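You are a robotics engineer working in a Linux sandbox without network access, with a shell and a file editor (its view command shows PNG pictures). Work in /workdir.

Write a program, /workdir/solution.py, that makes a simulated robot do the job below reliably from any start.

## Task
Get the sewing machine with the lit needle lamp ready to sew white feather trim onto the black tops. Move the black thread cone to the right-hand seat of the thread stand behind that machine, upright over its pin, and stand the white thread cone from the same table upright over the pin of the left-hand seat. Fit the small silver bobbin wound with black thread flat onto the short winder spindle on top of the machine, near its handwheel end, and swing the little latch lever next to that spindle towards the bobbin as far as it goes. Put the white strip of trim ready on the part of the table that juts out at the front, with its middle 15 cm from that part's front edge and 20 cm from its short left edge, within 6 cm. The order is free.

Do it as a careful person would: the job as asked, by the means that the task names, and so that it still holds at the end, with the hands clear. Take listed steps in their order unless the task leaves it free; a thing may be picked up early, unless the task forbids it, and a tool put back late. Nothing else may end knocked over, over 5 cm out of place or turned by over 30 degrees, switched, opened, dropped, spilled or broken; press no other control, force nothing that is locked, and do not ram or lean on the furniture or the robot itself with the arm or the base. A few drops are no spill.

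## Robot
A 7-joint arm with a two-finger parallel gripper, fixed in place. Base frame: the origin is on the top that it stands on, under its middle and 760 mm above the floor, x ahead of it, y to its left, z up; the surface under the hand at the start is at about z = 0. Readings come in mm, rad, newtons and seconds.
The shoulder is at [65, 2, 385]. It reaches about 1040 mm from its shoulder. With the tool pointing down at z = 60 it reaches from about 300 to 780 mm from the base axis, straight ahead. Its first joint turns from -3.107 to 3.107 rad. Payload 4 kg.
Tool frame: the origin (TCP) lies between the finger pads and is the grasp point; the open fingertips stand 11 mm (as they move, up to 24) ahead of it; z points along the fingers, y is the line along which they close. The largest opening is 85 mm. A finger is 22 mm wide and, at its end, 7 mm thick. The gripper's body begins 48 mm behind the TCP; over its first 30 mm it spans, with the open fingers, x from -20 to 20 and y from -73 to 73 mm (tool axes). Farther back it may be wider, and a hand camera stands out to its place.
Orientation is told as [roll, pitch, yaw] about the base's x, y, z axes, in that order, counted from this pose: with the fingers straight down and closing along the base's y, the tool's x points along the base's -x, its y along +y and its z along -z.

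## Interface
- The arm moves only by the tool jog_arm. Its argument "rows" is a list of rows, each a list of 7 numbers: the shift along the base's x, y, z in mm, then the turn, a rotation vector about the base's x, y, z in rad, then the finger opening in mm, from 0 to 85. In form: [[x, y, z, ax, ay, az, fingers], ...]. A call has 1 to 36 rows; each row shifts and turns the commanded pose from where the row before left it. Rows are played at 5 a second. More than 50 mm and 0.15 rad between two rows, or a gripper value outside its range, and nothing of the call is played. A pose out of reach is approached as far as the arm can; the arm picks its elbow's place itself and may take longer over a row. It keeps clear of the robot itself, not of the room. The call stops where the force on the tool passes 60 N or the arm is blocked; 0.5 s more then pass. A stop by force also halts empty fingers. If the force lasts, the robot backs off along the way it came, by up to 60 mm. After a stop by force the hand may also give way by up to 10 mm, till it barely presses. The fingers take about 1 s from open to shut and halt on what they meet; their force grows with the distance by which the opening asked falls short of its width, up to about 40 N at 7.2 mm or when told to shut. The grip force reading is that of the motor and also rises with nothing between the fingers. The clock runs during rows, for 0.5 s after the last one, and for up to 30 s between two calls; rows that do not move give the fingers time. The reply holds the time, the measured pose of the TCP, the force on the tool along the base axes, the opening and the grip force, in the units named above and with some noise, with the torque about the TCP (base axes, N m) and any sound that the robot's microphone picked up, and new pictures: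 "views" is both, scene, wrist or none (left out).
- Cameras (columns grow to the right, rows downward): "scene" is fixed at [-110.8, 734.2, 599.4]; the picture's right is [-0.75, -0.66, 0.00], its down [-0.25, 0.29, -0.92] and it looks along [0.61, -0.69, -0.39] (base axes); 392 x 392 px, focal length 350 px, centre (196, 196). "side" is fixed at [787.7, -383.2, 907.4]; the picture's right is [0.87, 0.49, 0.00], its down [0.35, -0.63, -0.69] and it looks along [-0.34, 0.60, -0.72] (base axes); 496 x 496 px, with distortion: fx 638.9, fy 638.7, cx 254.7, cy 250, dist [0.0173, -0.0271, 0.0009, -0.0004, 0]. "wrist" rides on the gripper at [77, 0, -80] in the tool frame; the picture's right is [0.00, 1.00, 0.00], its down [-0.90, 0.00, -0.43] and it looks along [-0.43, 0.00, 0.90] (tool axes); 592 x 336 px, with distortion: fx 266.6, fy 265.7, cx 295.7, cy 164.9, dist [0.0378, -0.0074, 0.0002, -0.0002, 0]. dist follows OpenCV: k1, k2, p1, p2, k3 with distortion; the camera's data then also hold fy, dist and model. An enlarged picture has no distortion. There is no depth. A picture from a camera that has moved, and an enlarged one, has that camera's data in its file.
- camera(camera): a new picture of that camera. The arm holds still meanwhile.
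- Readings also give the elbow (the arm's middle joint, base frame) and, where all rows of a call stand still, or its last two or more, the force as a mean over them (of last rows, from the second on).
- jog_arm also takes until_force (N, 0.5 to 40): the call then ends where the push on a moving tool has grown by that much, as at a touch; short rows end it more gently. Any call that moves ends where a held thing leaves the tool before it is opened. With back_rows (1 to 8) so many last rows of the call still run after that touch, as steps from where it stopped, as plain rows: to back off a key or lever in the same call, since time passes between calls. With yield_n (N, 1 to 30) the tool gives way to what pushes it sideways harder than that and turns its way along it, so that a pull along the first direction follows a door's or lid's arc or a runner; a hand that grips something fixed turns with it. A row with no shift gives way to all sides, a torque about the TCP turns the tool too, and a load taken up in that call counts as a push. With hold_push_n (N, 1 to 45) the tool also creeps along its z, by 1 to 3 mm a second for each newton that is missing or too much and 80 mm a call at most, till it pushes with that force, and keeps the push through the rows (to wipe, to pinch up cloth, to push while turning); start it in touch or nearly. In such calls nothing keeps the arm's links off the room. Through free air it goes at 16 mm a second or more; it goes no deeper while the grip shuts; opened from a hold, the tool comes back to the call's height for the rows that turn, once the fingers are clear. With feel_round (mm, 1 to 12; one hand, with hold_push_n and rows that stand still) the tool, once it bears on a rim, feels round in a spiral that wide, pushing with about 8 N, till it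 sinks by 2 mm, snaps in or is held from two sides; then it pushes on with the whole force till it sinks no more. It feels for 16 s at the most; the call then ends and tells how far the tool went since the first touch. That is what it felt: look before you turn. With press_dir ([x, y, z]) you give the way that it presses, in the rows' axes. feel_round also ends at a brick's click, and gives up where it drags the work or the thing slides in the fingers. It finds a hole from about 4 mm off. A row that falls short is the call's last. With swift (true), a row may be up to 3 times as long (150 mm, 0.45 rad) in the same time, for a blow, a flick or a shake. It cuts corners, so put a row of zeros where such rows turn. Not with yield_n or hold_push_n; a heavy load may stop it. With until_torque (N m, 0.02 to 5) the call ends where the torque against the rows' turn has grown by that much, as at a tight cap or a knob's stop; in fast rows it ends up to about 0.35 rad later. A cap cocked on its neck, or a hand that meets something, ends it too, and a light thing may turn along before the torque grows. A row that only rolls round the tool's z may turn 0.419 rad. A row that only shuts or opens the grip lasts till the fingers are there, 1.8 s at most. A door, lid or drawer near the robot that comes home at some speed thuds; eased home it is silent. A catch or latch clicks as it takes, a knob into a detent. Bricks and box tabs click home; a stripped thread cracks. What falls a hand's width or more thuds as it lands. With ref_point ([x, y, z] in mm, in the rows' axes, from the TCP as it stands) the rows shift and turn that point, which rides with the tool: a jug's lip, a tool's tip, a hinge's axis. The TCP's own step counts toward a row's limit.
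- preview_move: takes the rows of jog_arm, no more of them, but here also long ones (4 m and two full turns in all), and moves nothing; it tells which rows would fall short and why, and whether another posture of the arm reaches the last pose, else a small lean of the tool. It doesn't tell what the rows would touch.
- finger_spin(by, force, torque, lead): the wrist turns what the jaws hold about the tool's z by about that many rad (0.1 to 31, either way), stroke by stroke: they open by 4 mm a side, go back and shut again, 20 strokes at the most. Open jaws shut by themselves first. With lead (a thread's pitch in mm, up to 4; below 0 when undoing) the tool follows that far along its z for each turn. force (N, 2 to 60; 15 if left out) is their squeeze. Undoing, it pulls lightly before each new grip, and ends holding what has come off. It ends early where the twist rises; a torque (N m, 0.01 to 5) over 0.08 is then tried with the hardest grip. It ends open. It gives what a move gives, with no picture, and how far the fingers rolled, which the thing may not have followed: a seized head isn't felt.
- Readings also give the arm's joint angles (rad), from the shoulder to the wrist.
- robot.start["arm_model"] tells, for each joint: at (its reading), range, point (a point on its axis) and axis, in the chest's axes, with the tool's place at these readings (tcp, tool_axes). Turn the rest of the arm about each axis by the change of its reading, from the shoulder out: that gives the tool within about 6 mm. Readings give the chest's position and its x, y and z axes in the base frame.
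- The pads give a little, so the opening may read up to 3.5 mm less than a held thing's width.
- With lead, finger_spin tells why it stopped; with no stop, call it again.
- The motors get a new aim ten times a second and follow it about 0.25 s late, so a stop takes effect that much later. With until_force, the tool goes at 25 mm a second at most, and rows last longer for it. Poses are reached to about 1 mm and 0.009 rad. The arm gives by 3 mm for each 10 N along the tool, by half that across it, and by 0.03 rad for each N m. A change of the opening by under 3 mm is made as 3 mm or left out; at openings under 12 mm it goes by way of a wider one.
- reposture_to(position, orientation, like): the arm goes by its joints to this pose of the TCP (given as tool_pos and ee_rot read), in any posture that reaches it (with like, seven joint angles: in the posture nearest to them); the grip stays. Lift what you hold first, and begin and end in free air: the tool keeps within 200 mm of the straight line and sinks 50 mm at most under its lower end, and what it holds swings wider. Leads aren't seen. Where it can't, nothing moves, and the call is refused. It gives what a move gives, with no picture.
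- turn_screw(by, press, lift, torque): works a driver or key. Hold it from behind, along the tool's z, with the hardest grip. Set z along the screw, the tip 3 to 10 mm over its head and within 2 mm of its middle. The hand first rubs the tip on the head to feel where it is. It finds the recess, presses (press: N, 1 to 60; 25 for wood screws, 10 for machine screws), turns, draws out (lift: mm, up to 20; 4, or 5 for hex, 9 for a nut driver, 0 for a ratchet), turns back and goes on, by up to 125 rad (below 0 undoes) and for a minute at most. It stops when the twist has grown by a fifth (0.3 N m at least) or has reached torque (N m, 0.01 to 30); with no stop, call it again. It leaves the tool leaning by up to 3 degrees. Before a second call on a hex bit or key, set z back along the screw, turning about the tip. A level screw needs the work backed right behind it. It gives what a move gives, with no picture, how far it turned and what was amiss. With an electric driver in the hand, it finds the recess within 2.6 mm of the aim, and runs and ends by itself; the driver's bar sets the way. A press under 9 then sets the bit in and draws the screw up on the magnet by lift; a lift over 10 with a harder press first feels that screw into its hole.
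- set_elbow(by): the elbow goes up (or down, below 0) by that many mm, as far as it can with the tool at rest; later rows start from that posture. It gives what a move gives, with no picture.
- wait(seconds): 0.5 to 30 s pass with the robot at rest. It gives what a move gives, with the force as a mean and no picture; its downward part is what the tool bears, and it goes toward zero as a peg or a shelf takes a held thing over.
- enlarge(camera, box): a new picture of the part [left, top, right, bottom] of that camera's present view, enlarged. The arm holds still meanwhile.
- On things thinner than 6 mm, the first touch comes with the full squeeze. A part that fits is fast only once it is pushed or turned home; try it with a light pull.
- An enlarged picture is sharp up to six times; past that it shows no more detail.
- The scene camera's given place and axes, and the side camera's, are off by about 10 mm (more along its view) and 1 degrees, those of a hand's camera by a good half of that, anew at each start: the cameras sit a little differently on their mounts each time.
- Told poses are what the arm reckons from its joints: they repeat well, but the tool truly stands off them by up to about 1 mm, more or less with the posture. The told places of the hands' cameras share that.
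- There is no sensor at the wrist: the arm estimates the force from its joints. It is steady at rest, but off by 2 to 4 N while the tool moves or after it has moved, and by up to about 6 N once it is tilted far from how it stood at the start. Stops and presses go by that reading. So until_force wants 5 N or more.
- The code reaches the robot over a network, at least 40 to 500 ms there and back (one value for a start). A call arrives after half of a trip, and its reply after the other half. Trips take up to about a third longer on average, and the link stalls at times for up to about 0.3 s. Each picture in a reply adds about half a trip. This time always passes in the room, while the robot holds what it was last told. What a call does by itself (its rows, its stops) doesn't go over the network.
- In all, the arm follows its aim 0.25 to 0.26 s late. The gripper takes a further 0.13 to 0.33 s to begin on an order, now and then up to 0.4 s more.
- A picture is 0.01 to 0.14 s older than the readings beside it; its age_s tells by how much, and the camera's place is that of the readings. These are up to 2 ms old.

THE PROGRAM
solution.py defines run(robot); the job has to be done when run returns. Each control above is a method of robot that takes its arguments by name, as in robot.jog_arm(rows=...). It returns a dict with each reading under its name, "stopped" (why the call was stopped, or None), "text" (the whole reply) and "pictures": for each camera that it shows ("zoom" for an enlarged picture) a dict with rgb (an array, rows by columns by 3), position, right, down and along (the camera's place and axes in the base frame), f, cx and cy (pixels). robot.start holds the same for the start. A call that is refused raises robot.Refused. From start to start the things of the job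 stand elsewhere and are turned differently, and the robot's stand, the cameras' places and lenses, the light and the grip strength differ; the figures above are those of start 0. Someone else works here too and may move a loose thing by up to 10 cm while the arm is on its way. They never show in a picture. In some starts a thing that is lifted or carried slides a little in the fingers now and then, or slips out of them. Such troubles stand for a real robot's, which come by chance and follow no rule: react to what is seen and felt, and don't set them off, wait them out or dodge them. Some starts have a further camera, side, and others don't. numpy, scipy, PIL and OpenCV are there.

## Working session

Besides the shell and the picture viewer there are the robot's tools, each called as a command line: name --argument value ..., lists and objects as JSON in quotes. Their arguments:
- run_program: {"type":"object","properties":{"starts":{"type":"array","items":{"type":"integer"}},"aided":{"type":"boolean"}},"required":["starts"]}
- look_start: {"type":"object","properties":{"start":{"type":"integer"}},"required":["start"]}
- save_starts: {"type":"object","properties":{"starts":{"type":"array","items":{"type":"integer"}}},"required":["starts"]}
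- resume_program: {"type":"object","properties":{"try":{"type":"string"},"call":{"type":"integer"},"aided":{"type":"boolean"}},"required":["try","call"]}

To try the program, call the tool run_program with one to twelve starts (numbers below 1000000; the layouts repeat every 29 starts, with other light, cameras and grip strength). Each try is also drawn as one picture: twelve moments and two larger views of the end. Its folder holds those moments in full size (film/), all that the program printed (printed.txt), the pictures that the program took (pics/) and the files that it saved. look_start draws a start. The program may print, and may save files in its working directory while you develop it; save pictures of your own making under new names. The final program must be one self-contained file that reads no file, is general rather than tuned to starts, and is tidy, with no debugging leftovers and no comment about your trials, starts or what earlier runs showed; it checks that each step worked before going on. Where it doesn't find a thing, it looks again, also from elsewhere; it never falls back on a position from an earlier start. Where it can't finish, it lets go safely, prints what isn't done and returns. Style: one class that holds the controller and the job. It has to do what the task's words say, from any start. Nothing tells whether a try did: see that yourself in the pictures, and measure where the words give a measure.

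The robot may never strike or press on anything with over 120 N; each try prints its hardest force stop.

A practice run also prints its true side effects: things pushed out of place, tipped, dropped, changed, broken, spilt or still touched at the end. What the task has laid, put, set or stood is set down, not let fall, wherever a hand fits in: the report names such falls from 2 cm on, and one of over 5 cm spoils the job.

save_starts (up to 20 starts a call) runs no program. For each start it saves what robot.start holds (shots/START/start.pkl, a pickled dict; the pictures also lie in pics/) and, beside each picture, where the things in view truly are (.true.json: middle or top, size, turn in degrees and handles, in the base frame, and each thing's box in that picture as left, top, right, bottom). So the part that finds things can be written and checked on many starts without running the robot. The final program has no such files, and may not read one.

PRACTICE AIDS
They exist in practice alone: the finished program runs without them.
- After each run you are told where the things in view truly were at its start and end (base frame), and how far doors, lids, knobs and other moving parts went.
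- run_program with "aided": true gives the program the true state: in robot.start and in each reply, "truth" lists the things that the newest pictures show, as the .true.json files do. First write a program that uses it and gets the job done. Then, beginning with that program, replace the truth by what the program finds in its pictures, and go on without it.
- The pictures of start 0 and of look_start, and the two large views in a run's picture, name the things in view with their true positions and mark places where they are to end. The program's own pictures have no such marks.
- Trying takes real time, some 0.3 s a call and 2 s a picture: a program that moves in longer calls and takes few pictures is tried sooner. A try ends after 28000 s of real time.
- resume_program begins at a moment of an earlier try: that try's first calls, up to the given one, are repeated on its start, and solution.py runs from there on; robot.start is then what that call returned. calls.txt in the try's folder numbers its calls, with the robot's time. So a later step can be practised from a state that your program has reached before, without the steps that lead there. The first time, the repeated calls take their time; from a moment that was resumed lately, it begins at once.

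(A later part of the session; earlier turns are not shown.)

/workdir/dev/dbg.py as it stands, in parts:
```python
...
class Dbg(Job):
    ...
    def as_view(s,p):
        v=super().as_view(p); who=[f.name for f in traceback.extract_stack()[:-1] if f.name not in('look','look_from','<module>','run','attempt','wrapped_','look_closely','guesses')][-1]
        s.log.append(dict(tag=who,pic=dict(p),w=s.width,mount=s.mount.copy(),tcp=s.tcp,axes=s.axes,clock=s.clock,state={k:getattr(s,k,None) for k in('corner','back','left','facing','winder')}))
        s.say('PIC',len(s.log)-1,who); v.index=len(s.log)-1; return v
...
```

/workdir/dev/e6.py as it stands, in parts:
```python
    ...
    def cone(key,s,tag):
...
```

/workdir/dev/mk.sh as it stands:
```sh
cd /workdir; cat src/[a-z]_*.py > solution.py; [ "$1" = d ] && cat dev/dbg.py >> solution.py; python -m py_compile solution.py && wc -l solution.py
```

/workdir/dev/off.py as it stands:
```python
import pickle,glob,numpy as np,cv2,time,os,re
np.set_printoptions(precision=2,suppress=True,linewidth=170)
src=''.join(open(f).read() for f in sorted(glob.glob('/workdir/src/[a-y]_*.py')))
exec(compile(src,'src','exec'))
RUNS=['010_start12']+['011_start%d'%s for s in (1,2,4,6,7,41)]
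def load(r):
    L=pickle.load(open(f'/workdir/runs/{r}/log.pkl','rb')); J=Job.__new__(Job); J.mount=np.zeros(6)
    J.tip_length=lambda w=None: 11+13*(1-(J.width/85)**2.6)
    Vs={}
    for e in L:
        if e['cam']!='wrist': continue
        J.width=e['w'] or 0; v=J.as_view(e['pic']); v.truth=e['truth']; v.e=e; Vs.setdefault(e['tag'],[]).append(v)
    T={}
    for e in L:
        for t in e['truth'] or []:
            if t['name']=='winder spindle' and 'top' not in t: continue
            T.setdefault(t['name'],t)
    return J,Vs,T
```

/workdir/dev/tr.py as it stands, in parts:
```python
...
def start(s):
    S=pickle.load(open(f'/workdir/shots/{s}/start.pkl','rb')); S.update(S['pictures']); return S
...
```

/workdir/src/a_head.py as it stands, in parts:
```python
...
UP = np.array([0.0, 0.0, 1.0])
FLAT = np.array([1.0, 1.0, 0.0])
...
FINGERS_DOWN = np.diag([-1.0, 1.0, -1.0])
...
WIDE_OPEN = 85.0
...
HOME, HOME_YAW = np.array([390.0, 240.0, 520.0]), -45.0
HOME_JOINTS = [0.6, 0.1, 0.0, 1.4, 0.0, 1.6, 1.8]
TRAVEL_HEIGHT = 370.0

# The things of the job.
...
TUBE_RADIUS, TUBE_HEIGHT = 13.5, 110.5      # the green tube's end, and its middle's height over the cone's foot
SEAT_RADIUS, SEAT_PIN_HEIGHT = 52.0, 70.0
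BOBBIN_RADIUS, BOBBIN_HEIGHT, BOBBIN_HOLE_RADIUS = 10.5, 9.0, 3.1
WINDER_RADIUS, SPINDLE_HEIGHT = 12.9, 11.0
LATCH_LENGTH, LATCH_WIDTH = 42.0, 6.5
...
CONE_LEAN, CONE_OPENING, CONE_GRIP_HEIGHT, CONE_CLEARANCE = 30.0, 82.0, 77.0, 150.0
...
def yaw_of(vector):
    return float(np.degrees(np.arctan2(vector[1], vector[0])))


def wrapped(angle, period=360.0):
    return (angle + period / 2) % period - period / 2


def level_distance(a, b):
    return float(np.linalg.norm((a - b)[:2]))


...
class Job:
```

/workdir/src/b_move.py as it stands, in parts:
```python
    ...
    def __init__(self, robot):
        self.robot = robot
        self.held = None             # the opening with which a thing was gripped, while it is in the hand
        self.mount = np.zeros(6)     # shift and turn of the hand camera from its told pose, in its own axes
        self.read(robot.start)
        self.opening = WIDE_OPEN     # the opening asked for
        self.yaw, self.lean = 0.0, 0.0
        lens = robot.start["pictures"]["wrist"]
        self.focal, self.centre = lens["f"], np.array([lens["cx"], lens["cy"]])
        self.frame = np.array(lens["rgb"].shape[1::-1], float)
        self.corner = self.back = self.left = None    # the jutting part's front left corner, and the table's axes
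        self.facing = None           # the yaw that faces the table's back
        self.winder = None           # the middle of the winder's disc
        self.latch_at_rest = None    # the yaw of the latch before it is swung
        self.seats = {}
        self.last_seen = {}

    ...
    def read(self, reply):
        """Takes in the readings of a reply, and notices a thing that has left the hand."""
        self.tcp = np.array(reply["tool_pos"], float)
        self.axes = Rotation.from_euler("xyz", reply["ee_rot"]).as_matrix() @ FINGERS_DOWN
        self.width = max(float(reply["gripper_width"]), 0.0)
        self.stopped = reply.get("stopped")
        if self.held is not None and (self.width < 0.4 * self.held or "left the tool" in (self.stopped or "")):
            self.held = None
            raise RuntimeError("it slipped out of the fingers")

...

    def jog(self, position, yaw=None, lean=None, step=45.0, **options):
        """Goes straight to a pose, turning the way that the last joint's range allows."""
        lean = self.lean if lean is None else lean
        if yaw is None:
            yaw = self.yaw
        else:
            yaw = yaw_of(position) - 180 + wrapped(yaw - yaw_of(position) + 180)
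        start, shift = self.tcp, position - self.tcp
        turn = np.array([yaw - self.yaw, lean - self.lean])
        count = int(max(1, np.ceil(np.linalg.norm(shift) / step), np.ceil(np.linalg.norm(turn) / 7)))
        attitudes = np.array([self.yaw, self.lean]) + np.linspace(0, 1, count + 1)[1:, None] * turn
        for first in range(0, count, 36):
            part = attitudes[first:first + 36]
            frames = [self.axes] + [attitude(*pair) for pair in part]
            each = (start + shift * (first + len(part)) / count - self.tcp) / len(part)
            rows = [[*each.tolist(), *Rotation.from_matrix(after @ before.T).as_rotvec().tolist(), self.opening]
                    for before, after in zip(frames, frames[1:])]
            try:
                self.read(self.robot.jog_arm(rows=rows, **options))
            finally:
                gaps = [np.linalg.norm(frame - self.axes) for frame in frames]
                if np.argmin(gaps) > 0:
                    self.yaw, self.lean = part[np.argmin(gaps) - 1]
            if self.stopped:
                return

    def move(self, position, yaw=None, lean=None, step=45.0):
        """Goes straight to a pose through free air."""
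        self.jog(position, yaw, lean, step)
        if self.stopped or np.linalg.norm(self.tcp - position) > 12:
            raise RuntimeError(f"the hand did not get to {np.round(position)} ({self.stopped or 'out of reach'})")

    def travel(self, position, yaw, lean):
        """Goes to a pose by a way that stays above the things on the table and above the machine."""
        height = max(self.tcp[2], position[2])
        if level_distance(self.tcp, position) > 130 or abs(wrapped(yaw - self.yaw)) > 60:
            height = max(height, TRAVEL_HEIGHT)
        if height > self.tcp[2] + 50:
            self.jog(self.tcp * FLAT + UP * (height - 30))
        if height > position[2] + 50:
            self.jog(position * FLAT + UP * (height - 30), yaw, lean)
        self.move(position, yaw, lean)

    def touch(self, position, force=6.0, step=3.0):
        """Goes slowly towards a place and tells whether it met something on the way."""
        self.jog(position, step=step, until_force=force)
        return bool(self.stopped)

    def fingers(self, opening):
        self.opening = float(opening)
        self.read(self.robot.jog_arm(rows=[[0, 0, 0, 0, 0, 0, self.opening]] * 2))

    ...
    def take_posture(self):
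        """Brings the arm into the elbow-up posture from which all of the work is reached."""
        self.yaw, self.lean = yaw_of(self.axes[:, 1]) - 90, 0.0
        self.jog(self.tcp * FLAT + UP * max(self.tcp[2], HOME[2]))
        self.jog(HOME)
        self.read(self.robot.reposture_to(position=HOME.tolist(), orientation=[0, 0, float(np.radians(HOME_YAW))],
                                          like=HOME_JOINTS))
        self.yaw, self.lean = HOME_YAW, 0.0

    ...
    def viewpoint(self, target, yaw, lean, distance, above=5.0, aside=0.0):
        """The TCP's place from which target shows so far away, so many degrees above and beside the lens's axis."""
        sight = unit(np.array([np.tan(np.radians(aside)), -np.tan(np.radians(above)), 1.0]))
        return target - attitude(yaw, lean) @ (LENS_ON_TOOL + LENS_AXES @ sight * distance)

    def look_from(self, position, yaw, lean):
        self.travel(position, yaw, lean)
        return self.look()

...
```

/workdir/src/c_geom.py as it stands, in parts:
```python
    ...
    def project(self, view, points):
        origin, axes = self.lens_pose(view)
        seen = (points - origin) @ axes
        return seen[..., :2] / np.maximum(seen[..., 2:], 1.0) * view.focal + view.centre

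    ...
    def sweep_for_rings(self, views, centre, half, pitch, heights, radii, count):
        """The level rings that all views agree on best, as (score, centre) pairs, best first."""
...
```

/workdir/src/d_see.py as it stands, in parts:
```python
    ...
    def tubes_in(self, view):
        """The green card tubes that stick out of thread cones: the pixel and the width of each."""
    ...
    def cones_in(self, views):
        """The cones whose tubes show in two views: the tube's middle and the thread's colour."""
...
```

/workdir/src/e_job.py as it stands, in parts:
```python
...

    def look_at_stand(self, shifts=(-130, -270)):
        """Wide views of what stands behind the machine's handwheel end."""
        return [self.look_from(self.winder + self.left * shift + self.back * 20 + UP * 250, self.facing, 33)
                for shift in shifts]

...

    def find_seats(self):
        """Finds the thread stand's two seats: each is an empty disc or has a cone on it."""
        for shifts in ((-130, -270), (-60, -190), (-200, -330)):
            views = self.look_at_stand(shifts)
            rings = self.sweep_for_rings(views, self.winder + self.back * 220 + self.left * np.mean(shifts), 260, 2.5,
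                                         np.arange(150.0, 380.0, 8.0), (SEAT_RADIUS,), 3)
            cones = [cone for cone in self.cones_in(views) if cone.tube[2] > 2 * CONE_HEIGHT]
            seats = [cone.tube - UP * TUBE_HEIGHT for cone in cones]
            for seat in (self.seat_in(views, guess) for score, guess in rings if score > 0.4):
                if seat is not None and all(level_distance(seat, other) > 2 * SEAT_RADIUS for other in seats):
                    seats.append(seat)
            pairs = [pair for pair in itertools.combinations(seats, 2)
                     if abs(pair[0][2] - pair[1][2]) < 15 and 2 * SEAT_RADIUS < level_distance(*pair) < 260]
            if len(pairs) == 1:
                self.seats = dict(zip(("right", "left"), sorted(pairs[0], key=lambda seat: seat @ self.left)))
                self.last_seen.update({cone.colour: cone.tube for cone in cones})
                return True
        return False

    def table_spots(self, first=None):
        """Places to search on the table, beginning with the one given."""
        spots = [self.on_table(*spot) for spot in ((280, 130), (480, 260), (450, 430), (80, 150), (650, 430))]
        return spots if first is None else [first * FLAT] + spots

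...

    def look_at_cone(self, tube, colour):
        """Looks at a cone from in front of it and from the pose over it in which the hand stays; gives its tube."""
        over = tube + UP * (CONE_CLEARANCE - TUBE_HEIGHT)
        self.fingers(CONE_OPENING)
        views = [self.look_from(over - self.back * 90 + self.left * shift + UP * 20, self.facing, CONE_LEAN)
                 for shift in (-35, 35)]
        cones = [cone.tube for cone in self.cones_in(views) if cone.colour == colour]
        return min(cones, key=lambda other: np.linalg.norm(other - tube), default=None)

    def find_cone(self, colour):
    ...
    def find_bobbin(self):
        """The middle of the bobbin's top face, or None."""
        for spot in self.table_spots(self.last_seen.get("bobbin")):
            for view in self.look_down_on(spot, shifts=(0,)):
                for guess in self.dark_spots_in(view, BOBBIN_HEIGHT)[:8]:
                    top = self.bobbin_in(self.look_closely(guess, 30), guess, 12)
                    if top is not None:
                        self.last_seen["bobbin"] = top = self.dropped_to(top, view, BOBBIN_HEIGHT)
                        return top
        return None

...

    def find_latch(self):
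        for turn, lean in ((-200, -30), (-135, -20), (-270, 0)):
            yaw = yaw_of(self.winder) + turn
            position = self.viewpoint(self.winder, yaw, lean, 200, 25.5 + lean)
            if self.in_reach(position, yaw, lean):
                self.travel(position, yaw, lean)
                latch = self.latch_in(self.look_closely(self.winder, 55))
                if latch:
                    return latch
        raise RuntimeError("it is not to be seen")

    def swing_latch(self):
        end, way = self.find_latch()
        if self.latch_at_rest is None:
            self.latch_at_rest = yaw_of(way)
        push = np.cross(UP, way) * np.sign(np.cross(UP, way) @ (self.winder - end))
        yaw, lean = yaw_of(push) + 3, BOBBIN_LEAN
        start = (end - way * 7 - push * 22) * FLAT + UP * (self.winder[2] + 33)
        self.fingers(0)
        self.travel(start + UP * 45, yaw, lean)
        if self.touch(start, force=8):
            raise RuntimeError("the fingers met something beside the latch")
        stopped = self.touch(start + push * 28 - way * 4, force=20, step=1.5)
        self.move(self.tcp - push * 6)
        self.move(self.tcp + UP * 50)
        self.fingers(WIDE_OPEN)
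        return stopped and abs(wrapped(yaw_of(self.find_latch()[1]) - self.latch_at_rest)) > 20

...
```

```bash
cd /workdir; cut -c1-200 runs/016_start1/log.txt; cat > dev/pv.py <<'EOF'
import sys,pickle,cv2,numpy as np,glob
# usage: pv.py run cols scale idx...
r=glob.glob(f'/workdir/runs/{sys.argv[1]}*')[0]; L=pickle.load(open(r+'/log.pkl','rb')); cols=int(sys.argv[2]); sc=float(sys.argv[3]); idx=[]
for a in sys.argv[4:]:
    if '-' in a: x,y=a.split('-'); idx+=list(range(int(x),min(int(y)+1,len(L))))
    else: idx.append(int(a))
w,h=int(592*sc),int(336*sc); M=np.zeros(((len(idx)+cols-1)//cols*h,cols*w,3),np.uint8)
for k,i in enumerate(idx):
    im=cv2.resize(np.ascontiguousarray(L[i]['pic']['rgb'][...,::-1]),(w,h),interpolation=cv2.INTER_AREA); cv2.putText(im,f"{i} {L[i]['tag']}",(4,14),0,0.45,(0,255,255),1); M[k//cols*h:k//cols*h+h,k%cols*w:k%cols*w+w]=im
cv2.imwrite('/workdir/dev/a.png',M)
EOF
```

```text
   0.0   . __init__ __init__ [376.4, 11.1, 550.9] w 85.2   
   1.2   . _run_code take_posture [376.4, 11.1, 550.9] w 85.2   
   3.1   . _run_code take_posture [389.9, 239.5, 519.8] w 85.2   
   9.4   . _run_code take_posture [390.0, 240.3, 519.6] w 85.2   
  10.6   . travel move [390.3, 239.6, 520.6] w 85.2   
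  10.6 PIC 0 find_table
  10.6 = table_in [-44.78, [485.33, 651.74, 0.0]]
  12.4   . look_from travel [569.7, 293.2, 490.0] w 85.2   
  13.1   . travel move [569.8, 293.1, 471.3] w 85.2   
  13.1 PIC 1 find_winder
  15.2   . travel move [531.5, 176.3, 469.2] w 85.2   
  15.2 PIC 2 find_winder
  15.2 = sweep_for_rings [[0.74, [649.19, 267.0, 222.0]], [0.4, [526.79, 179.4, 270.0]]]
  18.8   . calibrate_on_winder move [660.9, 254.3, 349.2] w 85.2   
  18.8 PIC 3 calibrate_on_winder
  18.8 = adjust_mount 0.0
  21.8   . calibrate_on_winder move [669.2, 268.8, 357.1] w 85.2   
  21.8 PIC 4 calibrate_on_winder
  21.8 = adjust_mount 0.1
  25.2   . calibrate_on_winder move [647.0, 243.8, 422.5] w 85.2   
  25.2 PIC 5 calibrate_on_winder
  25.2 = adjust_mount 0.3
  28.1   . calibrate_on_winder move [619.2, 260.3, 337.5] w 85.2   
  28.1 PIC 6 calibrate_on_winder
  28.1 = adjust_mount 0.3
  30.8   . calibrate_on_winder move [612.3, 297.7, 322.9] w 85.2   
  30.8 PIC 7 calibrate_on_winder
  30.8 = adjust_mount 0.3
  34.2   . calibrate_on_winder move [667.2, 299.5, 345.6] w 85.2   
  34.2 PIC 8 calibrate_on_winder
  34.2 = adjust_mount 0.4
  35.6   . look_from travel [666.8, 299.9, 447.1] w 85.2   
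  37.8   . travel move [647.2, 272.9, 453.0] w 85.2   
  38.8   . clear_hand fingers [647.5, 272.2, 453.1] w 85.2   
  40.8   . _run_code clear_hand [645.7, 272.2, 462.6] w 85.2   
  41.7   . clear_hand fingers [645.7, 272.2, 462.5] w 85.2   
  44.0   . travel move [641.1, 267.5, 462.5] w 85.2   
  45.0   . clear_hand fingers [640.8, 267.8, 462.5] w 85.2   
  45.7   . _run_code clear_hand [640.8, 267.8, 462.4] w 85.2   
  46.7   . clear_hand fingers [640.8, 267.8, 462.4] w 85.2   
  46.7 mount [ 3.4 -2.3  4.2] [ 0.2  0.1 -0. ] winder [646.3 271.2 227.3] seats {}
```

```bash
cd /workdir; python - <<'EOF'
s=open('src/b_move.py').read()
old=s[s.index("    def jog(self"):s.index("    def move(self")]
new='''    def jog(self, position, yaw=None, lean=None, step=45.0, **options):
        """Goes straight to a pose, turning the way that the last joint's range allows."""
        if yaw is not None:
            self.yaw = yaw_of(position) - 180 + wrapped(yaw - yaw_of(position) + 180)
        if lean is not None:
            self.lean = lean
        while True:
            shift, turn = position - self.tcp, np.array([self.yaw, -self.lean, 0.0]) - self.angles
            count = int(max(1, np.ceil(np.linalg.norm(shift) / step), np.ceil(np.linalg.norm(turn) / 7)))
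            frames = Rotation.from_euler("ZYX", self.angles + np.arange(count + 1)[:, None] * turn / count, degrees=True)
            rows = [[*(shift / count).tolist(), *roll.tolist(), self.opening]
                    for roll in (frames[1:] * frames[:-1].inv()).as_rotvec()[:36]]
            begun = self.tcp, self.angles
            self.read(self.robot.jog_arm(rows=rows, **options))
            stuck = np.linalg.norm(self.tcp - begun[0]) + np.linalg.norm(self.angles - begun[1]) < 10
            if count <= 36 or self.stopped or stuck:
                return

'''
s=s.replace(old,new)
old=s[s.index("    def travel(self"):s.index("    def touch(self")]
new='''    def travel(self, position, yaw, lean):
        """Goes to a pose by a way that stays above the things on the table and above the machine."""
        turn = yaw_of(position) - 180 + wrapped(yaw - yaw_of(position) + 180) - self.angles[0]
        far = level_distance(self.tcp, position) > 130 or abs(turn) > 45
        height = TRAVEL_HEIGHT if far else min(max(self.tcp[2], position[2]), TRAVEL_HEIGHT)
        if self.tcp[2] < height - 30:
            self.jog(self.tcp * FLAT + UP * height)
        if abs(turn) > 100:
            self.jog(TURNING_PLACE, self.angles[0] + turn / 2, 0.0)
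        if position[2] < height - 30:
            self.jog(position * FLAT + UP * height, yaw, lean)
        self.move(position, yaw, lean)

'''
s=s.replace(old,new)
s=s.replace('''        self.axes = Rotation.from_euler("xyz", reply["ee_rot"]).as_matrix() @ FINGERS_DOWN
''','''        self.axes = Rotation.from_euler("xyz", reply["ee_rot"]).as_matrix() @ FINGERS_DOWN
        self.angles = np.degrees(reply["ee_rot"][::-1])
        joint_yaw = yaw_of(self.tcp) + np.degrees(reply["joint angles"][6]) - 180
        self.angles[0] = joint_yaw + wrapped(self.angles[0] - joint_yaw)
''')
s=s.replace('''        self.yaw, self.lean = 0.0, 0.0
''','''        self.yaw, self.lean = self.angles[0], -self.angles[1]      # the attitude asked for
''')
s=s.replace('''        self.yaw, self.lean = yaw_of(self.axes[:, 1]) - 90, 0.0
        self.jog(self.tcp * FLAT + UP * max(self.tcp[2], HOME[2]))
        self.jog(HOME)
''','''        shift = HOME - self.tcp
        count = int(np.linalg.norm(shift) / 45) + 1
        self.read(self.robot.jog_arm(rows=[[*(shift / count).tolist(), 0, 0, 0, self.opening]] * count))
''')
open('src/b_move.py','w').write(s)
s=open('src/a_head.py').read()
s=s.replace("TRAVEL_HEIGHT = 370.0\n","TRAVEL_HEIGHT = 340.0\nTURNING_PLACE = np.array([450.0, 260.0, 390.0])      # every yaw is in reach here\n")
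open('src/a_head.py','w').write(s)
s=open('src/e_job.py').read()
s=s.replace('''        self.held = None
        self.fingers(min(self.width + 12''','''        self.held = None
        self.yaw, self.lean = self.angles[0], -self.angles[1]
        self.fingers(min(self.width + 12''')
open('src/e_job.py','w').write(s)
EOF
sh dev/mk.sh d
```

```text
940 solution.py
```

run_program --starts '[1]' --aided true

```text
start 1: the program ran to its end; ended at 255 s after 167 calls; force stops 0; side effects: none; picture: runs/017_start1/film.png
truly, at the start (base frame, mm): thread cone middle [725.0, 32.0, 318.0], turned -135.0 degrees; thread stand second seat top [583.0, -67.0, 260.0], turned -135.0 degrees; thread cone middle [320.0, 383.0, 58.0], turned -109.0 degrees; thread stand first seat top [725.0, 32.0, 260.0], turned -135.0 degrees; bobbin middle [486.0, 301.0, 5.0], turned -51.0 degrees; winder spindle top [647.0, 272.0, 226.0], turned -135.0 degrees; bobbin winder latch middle [629.0, 248.0, 233.0], turned to 0.0 degrees (shut 0.0, open 26.0); feather trim middle [212.0, 141.0, 1.0], its own corners [[114.0, 222.0, 1.0], [296.0, 46.0, 2.0], [315.0, 70.0, 1.0], [137.0, 241.0, 1.0]], 100% lying open; sewing table front strip top [134.0, 120.0, 0.0], turned -135.0 degrees
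truly, at the end (base frame, mm): thread cone middle [583.0, -68.0, 318.0], turned -135.0 degrees; thread stand second seat top [583.0, -67.0, 260.0], turned -135.0 degrees; thread cone middle [724.0, 30.0, 318.0], turned -109.0 degrees; thread stand first seat top [725.0, 32.0, 260.0], turned -135.0 degrees; bobbin middle [647.0, 273.0, 231.0], turned 37.0 degrees; winder spindle top [647.0, 272.0, 226.0], turned -135.0 degrees; bobbin winder latch middle [635.0, 251.0, 233.0], turned to 26.0 degrees (shut 0.0, open 26.0); feather trim middle [444.0, 410.0, 1.0], its own corners [[364.0, 319.0, 1.0], [532.0, 492.0, 1.0], [508.0, 509.0, 1.0], [347.0, 344.0, 1.0]], 100% lying open; sewing table front strip top [134.0, 120.0, 0.0], turned -135.0 degrees; sew button middle [606.0, 321.0, 176.0], slid to -0.0 (shut 0.0, open 3.0); needle lamp button middle [585.0, 300.0, 176.0], slid to -0.0 (shut 0.0, open 3.0); winder spindle middle [647.0, 272.0, 225.0], turned to 15.3 degrees (shut 0.0, open 360.0); power switch middle [561.0, 277.0, 176.0], turned to 14.0 degrees (shut -14.0, open 14.0); stitch length dial middle [582.0, 295.0, 98.0], turned to 0.0 degrees (shut -90.0, open 90.0); handwheel middle [547.0, 172.0, 150.0], turned to 0.0 degrees (shut 0.0, open 360.0); reverse lever middle [552.0, 297.0, 56.0], turned to -0.0 degrees (shut 0.0, open 24.0)
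truly, parts that move: bobbin winder latch turns from 0 (shut) to 26 (open) degrees: 0 at the start, 0 to 26 on the way, 26 at the end; power switch turns from -14 (shut) to 14 (open) degrees: 14 at the start, 14 to 14 on the way, 14 at the end; winder spindle turns from 0 (shut) to 360 (open) degrees: 0 at the start, 0 to 15.4 on the way, 15.3 at the end; needle lamp button slides from 0 (shut) to 3 (open) mm: -0 at the start, -0 to -0 on the way, -0 at the end; handwheel turns from 0 (shut) to 360 (open) degrees: 0 at the start, 0 to 0 on the way, 0 at the end; sew button slides from 0 (shut) to 3 (open) mm: -0 at the start, -0 to -0 on the way, -0 at the end; stitch length dial turns from -90 (shut) to 90 (open) degrees: 0 at the start, 0 to 0 on the way, 0 at the end; pre-tension knob turns from 0 (shut) to 180 (open) degrees: 90 at the start, 90 to 90 on the way, 90 at the end
the latch: not yet as it should be
The machine is ready.
 254.9 mount [ 3.5 -2.7  4.3] [0.1 0.  0.1] winder [646.3 271.2 227.2] seats {'right': [582.2, -68.2, 261.1], 'left': [724.1, 31.0, 260.7]} cpu 5
```

```bash
cd /workdir
grep -v ' \. .*move \[\| \. .*travel \[\|PIC' runs/017_start1/log.txt | tail -n +12 | cut -c1-210; grep -c PIC runs/017_start1/log.txt; python dev/pv.py 017 5 0.6 9-60
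```

```text
  40.6 = sweep_for_rings [[0.58, [726.19, 29.21, 254.0]], [0.57, [586.19, -75.79, 254.0]], [0.37, [661.19, 71.71, 318.0]]]
  40.6 = cones_in []
  40.6 = seat_in None
  40.6 = seat_in [582.41, -68.92, 259.69]
  43.9 = sweep_for_rings [[0.56, [726.59, 29.87, 254.0]], [0.53, [584.09, -67.63, 262.0]], [0.37, [781.59, -25.13, 198.0]]]
  43.9 = cones_in [{'tube': [723.88, 30.88, 370.49], 'colour': 'black'}]
  43.9 = seat_in [724.12, 30.47, 256.89]
  43.9 = seat_in None
  46.4 = sweep_for_rings [[0.59, [587.84, -74.37, 254.0]], [0.57, [727.84, 30.63, 254.0]], [0.41, [802.84, 0.63, 206.0]]]
  46.4 = cones_in [{'tube': [723.4, 31.65, 370.93], 'colour': 'black'}]
  46.4 = seat_in [581.84, -67.94, 259.96]
  46.4 = seat_in [724.59, 30.53, 256.69]
  46.4 = seat_in None
  50.0 = cones_in []
  50.0 = seat_in [582.21, -68.17, 261.07]
  51.8   . look_at_cone fingers [557.3, 20.4, 439.7] w 82.4   
  54.0 = cones_in [{'tube': [723.45, 31.47, 371.33], 'colour': 'black'}]
  58.9   . pick_cone touch [724.2, 31.9, 337.8] w 82.4   [('thread', [725.0, 32.0, 318.0], 0)]
  61.3   . grasp fingers [724.5, 31.1, 338.2] w 56.8   [('thread', [724.0, 31.0, 318.0], 0)]
  73.8   . seat_cone touch [582.8, -68.2, 338.0] w 56.8 stopped in row 24: the force on the tool changed by as much as was ask  [('thread', [583.0, -68.0, 318.0], 0)]
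  75.2   . release fingers [582.8, -68.2, 338.0] w 78.4   [('thread', [583.0, -68.0, 318.0], 0)]
  77.8   . look_at_cone fingers [581.9, -68.4, 411.2] w 82.4   [('thread', [583.0, -68.0, 318.0], 0)]
  80.1 = cones_in [{'tube': [581.68, -68.43, 371.05], 'colour': 'black'}]
  82.6 = cones_in []
  82.6 = seat_in [724.09, 31.02, 260.71]
  86.3 = cones_in [{'tube': [319.08, 381.08, 112.23], 'colour': 'white'}]
  87.4   . look_at_cone fingers [438.5, 388.8, 399.6] w 82.4   
  91.7 = cones_in [{'tube': [319.45, 382.23, 112.12], 'colour': 'white'}]
  96.6   . pick_cone touch [320.2, 381.8, 78.1] w 82.4   [('thread', [320.0, 383.0, 58.0], 0)]
  98.7   . grasp fingers [320.1, 382.1, 78.2] w 56.4   [('thread', [320.0, 382.0, 58.0], 0)]
 113.2   . seat_cone touch [724.5, 29.9, 338.3] w 56.4 stopped in row 24: the force on the tool changed by as much as was ask  [('thread', [724.0, 30.0, 318.0], 0)]
 114.6   . release fingers [724.5, 29.9, 338.3] w 78.8   [('thread', [724.0, 30.0, 318.0], 0)]
 116.7   . look_at_cone fingers [723.8, 30.6, 410.7] w 82.8   [('thread', [724.0, 30.0, 318.0], 0)]
 119.0 = cones_in [{'tube': [723.46, 29.95, 371.8], 'colour': 'white'}]
 121.6 = dark_spots_in [[476.52, 295.79, 9.0], [570.37, 261.07, 9.0], [514.48, 245.37, 9.0], [604.64, 322.24, 9.0], [509.08, 225.03, 9.0]]
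 121.6 = bobbin_in [489.28, 297.14, -2.38]
 126.1 = bobbin_in [484.0, 301.24, 12.6]
 127.2 = bobbin_in [484.43, 300.81, 11.62]
 130.7   . pick_bobbin touch [481.1, 303.5, 24.8] w 36.4 stopped in row 11: the force on the tool changed by as much as was ask  [('bobbin', [486.0, 301.0, 5.0], 0)]
 133.0   . grasp fingers [481.4, 303.6, 27.1] w 20.8   [('bobbin', [485.0, 300.0, 5.0], 0)]
 150.0 = bobbin_in [647.57, 270.01, 262.92]
 150.0 = bobbin_in_hand [1.6, 0.04, 25.41]
 152.9   . fit_bobbin touch [643.4, 268.7, 263.7] w 20.8 stopped in row 7: the force on the tool changed by as much as was aske  [('bobbin', [647.0, 273.0, 242.0], 1)]
 156.7   . _run_code fit_bobbin [642.8, 268.5, 252.8] w 20.8 stopped in row 5: it sank and bears again, or is held from two sides;   [('bobbin', [647.0, 273.0, 231.0], 1)]
 158.1   . release fingers [642.8, 268.5, 252.7] w 32.0   [('bobbin', [647.0, 273.0, 231.0], 0)]
 159.8 = bobbin_is_fitted True
 166.2 = latch_in [[598.4, 245.77, 238.17], [-1.0, -0.09, 0.0]]
 168.2   . swing_latch fingers [619.8, 269.7, 320.1] w 0.0   [('bobbin', [647.0, 273.0, 231.0], 0)]
 176.0   . swing_latch touch [606.6, 223.4, 259.1] w 0.0   [('bobbin', [647.0, 273.0, 231.0], 0)]
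 180.6   . swing_latch touch [609.0, 252.2, 262.0] w 0.0   [('bobbin', [647.0, 273.0, 231.0], 0)]
 184.4   . swing_latch fingers [610.0, 247.3, 311.3] w 84.8   [('bobbin', [647.0, 273.0, 231.0], 0)]
 187.8 = latch_in [[612.19, 263.22, 238.17], [-0.7, 0.72, 0.0]]
 190.4   . swing_latch fingers [619.5, 270.3, 319.5] w 0.0   [('bobbin', [647.0, 273.0, 231.0], 0)]
 200.0   . swing_latch touch [600.6, 242.9, 259.8] w 0.0   [('bobbin', [647.0, 273.0, 231.0], 0)]
 204.5   . swing_latch touch [615.4, 252.6, 260.2] w 0.0 stopped in row 20: the force on the tool changed by as much as was ask click [('bobbin', [647.0, 273.0, 231.0], 0)]
 208.5   . swing_latch fingers [611.6, 248.8, 310.0] w 85.2   [('bobbin', [647.0, 273.0, 231.0], 0)]
 213.8 = latch_in [[623.4, 270.11, 238.17], [-0.38, 0.93, 0.0]]
 221.0 = trim_in {'middle': [209.27, 136.85, 0.0], 'yaw': 136.02, 'ends': [[298.6, 58.29, 0.0], [124.63, 224.76, 0.0]], 'length': 251.89, 'whiteness': 1.3}
 227.7   . lay_trim fingers [215.6, 142.8, 171.2] w 30.0   
 231.5   . lay_trim touch [215.8, 143.2, 26.8] w 30.0 stopped in row 10: the force on the tool changed by as much as was ask  [('feathe', [212.0, 142.0, 1.0], None)]
 234.1   . lay_trim brush [215.2, 143.3, 27.3] w 2.0   [('feathe', [216.0, 144.0, 1.0], None)]
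 245.1   . lay_trim touch [452.2, 403.8, 28.4] w 2.0 stopped in row 8: the force on the tool changed by as much as was aske  [('feathe', [445.0, 411.0, 1.0], None)]
 247.5   . lay_trim brush [452.2, 404.5, 23.2] w 45.2   [('feathe', [444.0, 410.0, 1.0], None)]
 250.0   . lay_trim fingers [451.5, 403.6, 81.6] w 85.2   [('feathe', [444.0, 410.0, 1.0], None)]
 254.9 = trim_in {'middle': [447.47, 404.71, 0.0], 'yaw': 46.08, 'ends': [[358.5, 329.05, 0.0], [517.63, 495.73, 0.0]], 'length': 241.92, 'whiteness': 1.27}
 254.9 mount [ 3.5 -2.7  4.3] [0.1 0.  0.1] winder [646.3 271.2 227.2] seats {'right': [582.2, -68.2, 261.1], 'left': [724.1, 31.0, 260.7]}
44
```

View /workdir/dev/a.png

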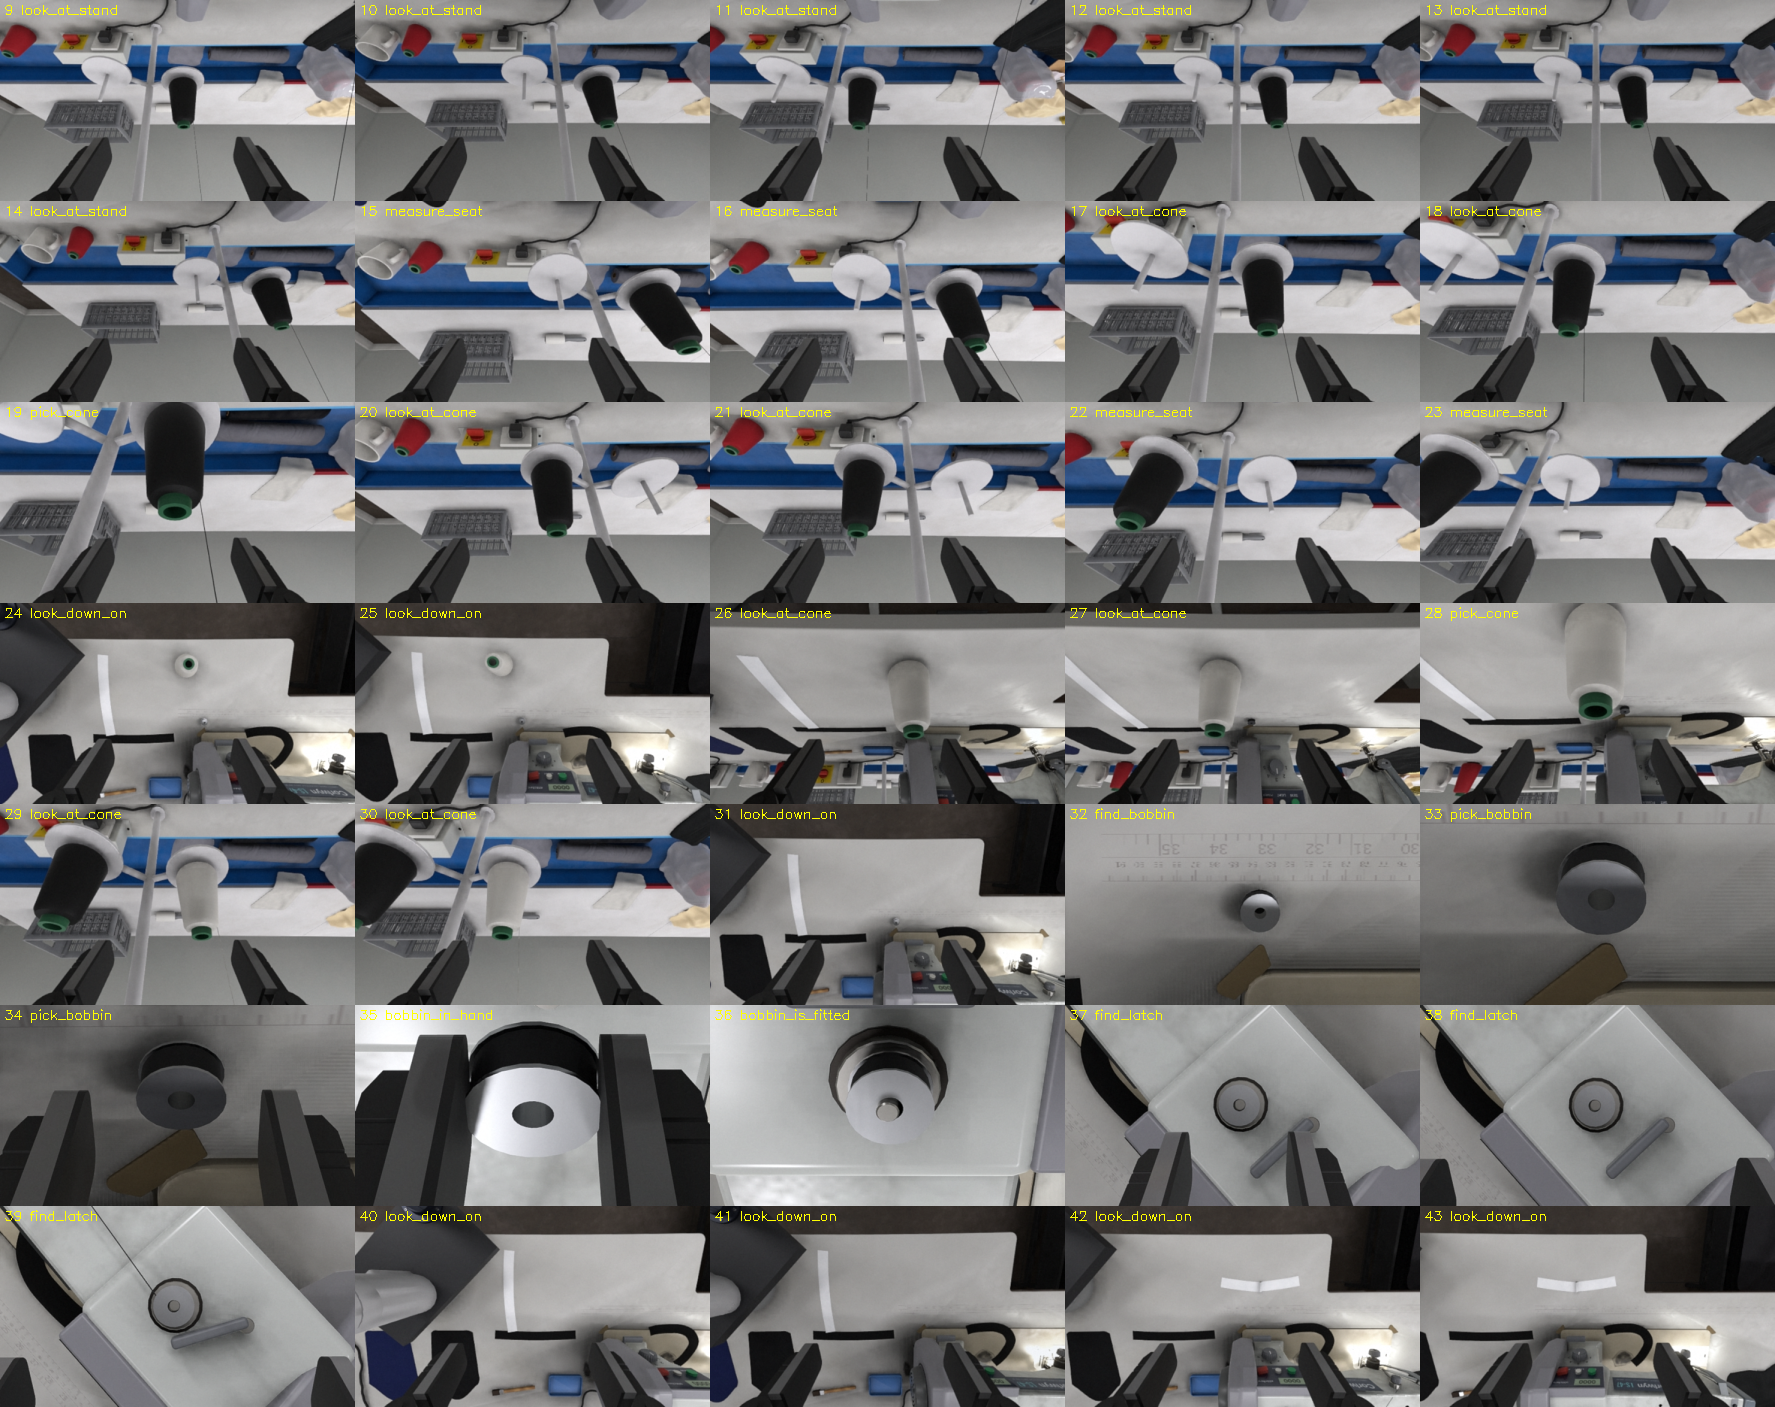

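```bash
cd /workdir; cat >> dev/off.py <<'EOF'
def logged(run):
    r=glob.glob(f'/workdir/runs/{run}*')[0]; L=pickle.load(open(r+'/log.pkl','rb')); J=Job.__new__(Job)
    def view(i):
        e=L[i]; J.width=e['w']; J.mount=e['mount']; J.tcp=e['tcp']; J.axes=e['axes']
        for k,x in e['state'].items(): setattr(J,k,x)
        return J.as_view(e['pic'])
    return J,L,view
EOF
cd dev; cat > t6.py <<'EOF'
from off import *
J,L,view=logged('017')
X=np.array([725,32,370.5])
for i in (9,10,11,12,17,19,24):
    v=view(i); Y=X if i<20 else np.array([320,383,110.5])
    print(i,J.project(v,Y),[(t.pixel,round(t.angle*np.linalg.norm(Y-v.origin),1)) for t in J.tubes_in(v)])
v=view(9); u=J.project(v,X).astype(int); print(v.rgb[u[1]-8:u[1]+8,u[0]-6].astype(int).tolist())
EOF
python t6.py
```

```text
9 [306.79 207.14] [(array([305.89, 207.64]), np.float64(24.3)), (array([22.9 , 92.36]), np.float64(8.6))]
10 [419.58 206.6 ] [(array([93.83, 90.18]), np.float64(10.8))]
11 [249.21 208.47] [(array([247.92, 208.98]), np.float64(25.2))]
12 [353.96 207.26] [(array([352.68, 206.75]), np.float64(25.3)), (array([50.5 , 92.12]), np.float64(9.2))]
17 [338.57 214.03] [(array([336.92, 214.83]), np.float64(26.8))]
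19 [294.37 173.5 ] [(array([290.95, 173.86]), np.float64(28.1))]
24 [315.56 101.38] [(array([314.21, 101.71]), np.float64(23.1))]
[[27, 28, 27], [24, 27, 25], [23, 29, 26], [24, 40, 32], [24, 43, 32], [25, 46, 34], [26, 49, 37], [27, 52, 37], [27, 56, 38], [40, 73, 53], [60, 97, 75], [57, 91, 71], [26, 58, 40], [14, 45, 28], [36, 67, 48], [69, 97, 79]]
```

```bash
cd /workdir; cat > dev/ed.py <<'EOF'
import glob
def sub(old,new,count=1):
    hits=[f for f in sorted(glob.glob('/workdir/src/*.py')) if old in open(f).read()]
    assert len(hits)==1,(hits,old[:60]); s=open(hits[0]).read(); assert count!=1 or s.count(old)==1,(s.count(old),old[:60]); open(hits[0],'w').write(s.replace(old,new))
def fn(name,new):
    """replace method `name` (up to the next def / section line) by new text"""
    import re
    for f in sorted(glob.glob('/workdir/src/*.py')):
        s=open(f).read(); m=re.search(r'(    @staticmethod\n)?    def '+name+r'\(',s)
        if m:
            n=re.search(r'\n    (def |@|# ---)',s[m.end():]); end=m.end()+n.start()+1 if n else len(s)
            open(f,'w').write(s[:m.start()]+(new.strip('\n')+'\n\n' if new.strip() else '')+s[end:]); return
    raise KeyError(name)
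EOF
cd dev; python - <<'EOF'
from ed import *
fn('look_at_stand','''
    def look_at_stand(self, shifts=(-150, -250)):
        """Wide views of what stands behind the machine's handwheel end."""
        return [self.look_from(self.winder + self.left * shift + self.back * 80 + UP * 260, self.facing, 25)
                for shift in shifts]
''')
fn('find_seats','''
    def find_seats(self):
        """Finds the thread stand's two seats: two discs side by side."""
        for shifts in ((-150, -250), (-100, -200), (-210, -310)):
            views = self.look_at_stand(shifts)
            rings = self.sweep_for_rings(views, self.winder + self.back * 220 + self.left * np.mean(shifts), 260, 2.5,
                                         np.arange(150.0, 380.0, 6.0), (SEAT_RADIUS,), 3)
            seats = [guess for score, guess in rings if score > 0.42]
            for pair in itertools.combinations(seats, 2):
                if abs(pair[0][2] - pair[1][2]) < 15 and 2 * SEAT_RADIUS < level_distance(*pair) < 260:
                    self.seats = dict(zip(("right", "left"), sorted(pair, key=lambda seat: seat @ self.left)))
                    self.last_seen["black"] = self.seats["left"] + UP * TUBE_HEIGHT
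                    return True
        return False
''')
fn('look_at_cone','''
    def look_at_cone(self, tube, colour):
        """Looks at a cone from the front with the hand held as it is for gripping it; gives its tube, or None."""
        self.opening = CONE_OPENING
        views = [self.look_from(self.viewpoint(tube, self.facing, CONE_LEAN, 200, 0, aside), self.facing, CONE_LEAN)
                 for aside in (-11, 11)]
        cones = [cone.tube for cone in self.cones_in(views) if cone.colour == colour]
        return min(cones, key=lambda other: np.linalg.norm(other - tube), default=None)
''')
sub("10.5, 9.0, 3.1\n","10.5, 9.0, 3.13\n")
sub('''    def find_latch(self):
''','''    def find_latch(self):
        self.opening = WIDE_OPEN
''')
sub('''        self.fingers(WIDE_OPEN)
        return stopped and''','''        return stopped and''')
sub('''        for spot in self.table_spots(self.last_seen.get("bobbin")):
''','''        self.opening = WIDE_OPEN
        for spot in self.table_spots(self.last_seen.get("bobbin")):
''')
EOF
sh mk.sh d; cat > lg.py <<'EOF'
import sys,glob,re
# compact view of a run's log: lg.py RUN [t0 t1] [all]
r=glob.glob(f'/workdir/runs/{sys.argv[1]}*')[0]; t0,t1=(float(sys.argv[2]),float(sys.argv[3])) if len(sys.argv)>3 else (0,1e9)
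for l in open(r+'/log.txt'):
    t=float(l.split()[0])
    if t0<=t<=t1 and ('all' in sys.argv or not re.search(r' \. .*(move|travel|fingers) \[[^]]*\] w [\d.]+\s*$',l)): print(re.sub(r'\.0\b','',re.sub(' +',' ',l.rstrip())).replace('stopped in row','STOP').replace('the force on the tool changed by as much as was ask','force')[:230])
EOF
```

```text
935 solution.py
```

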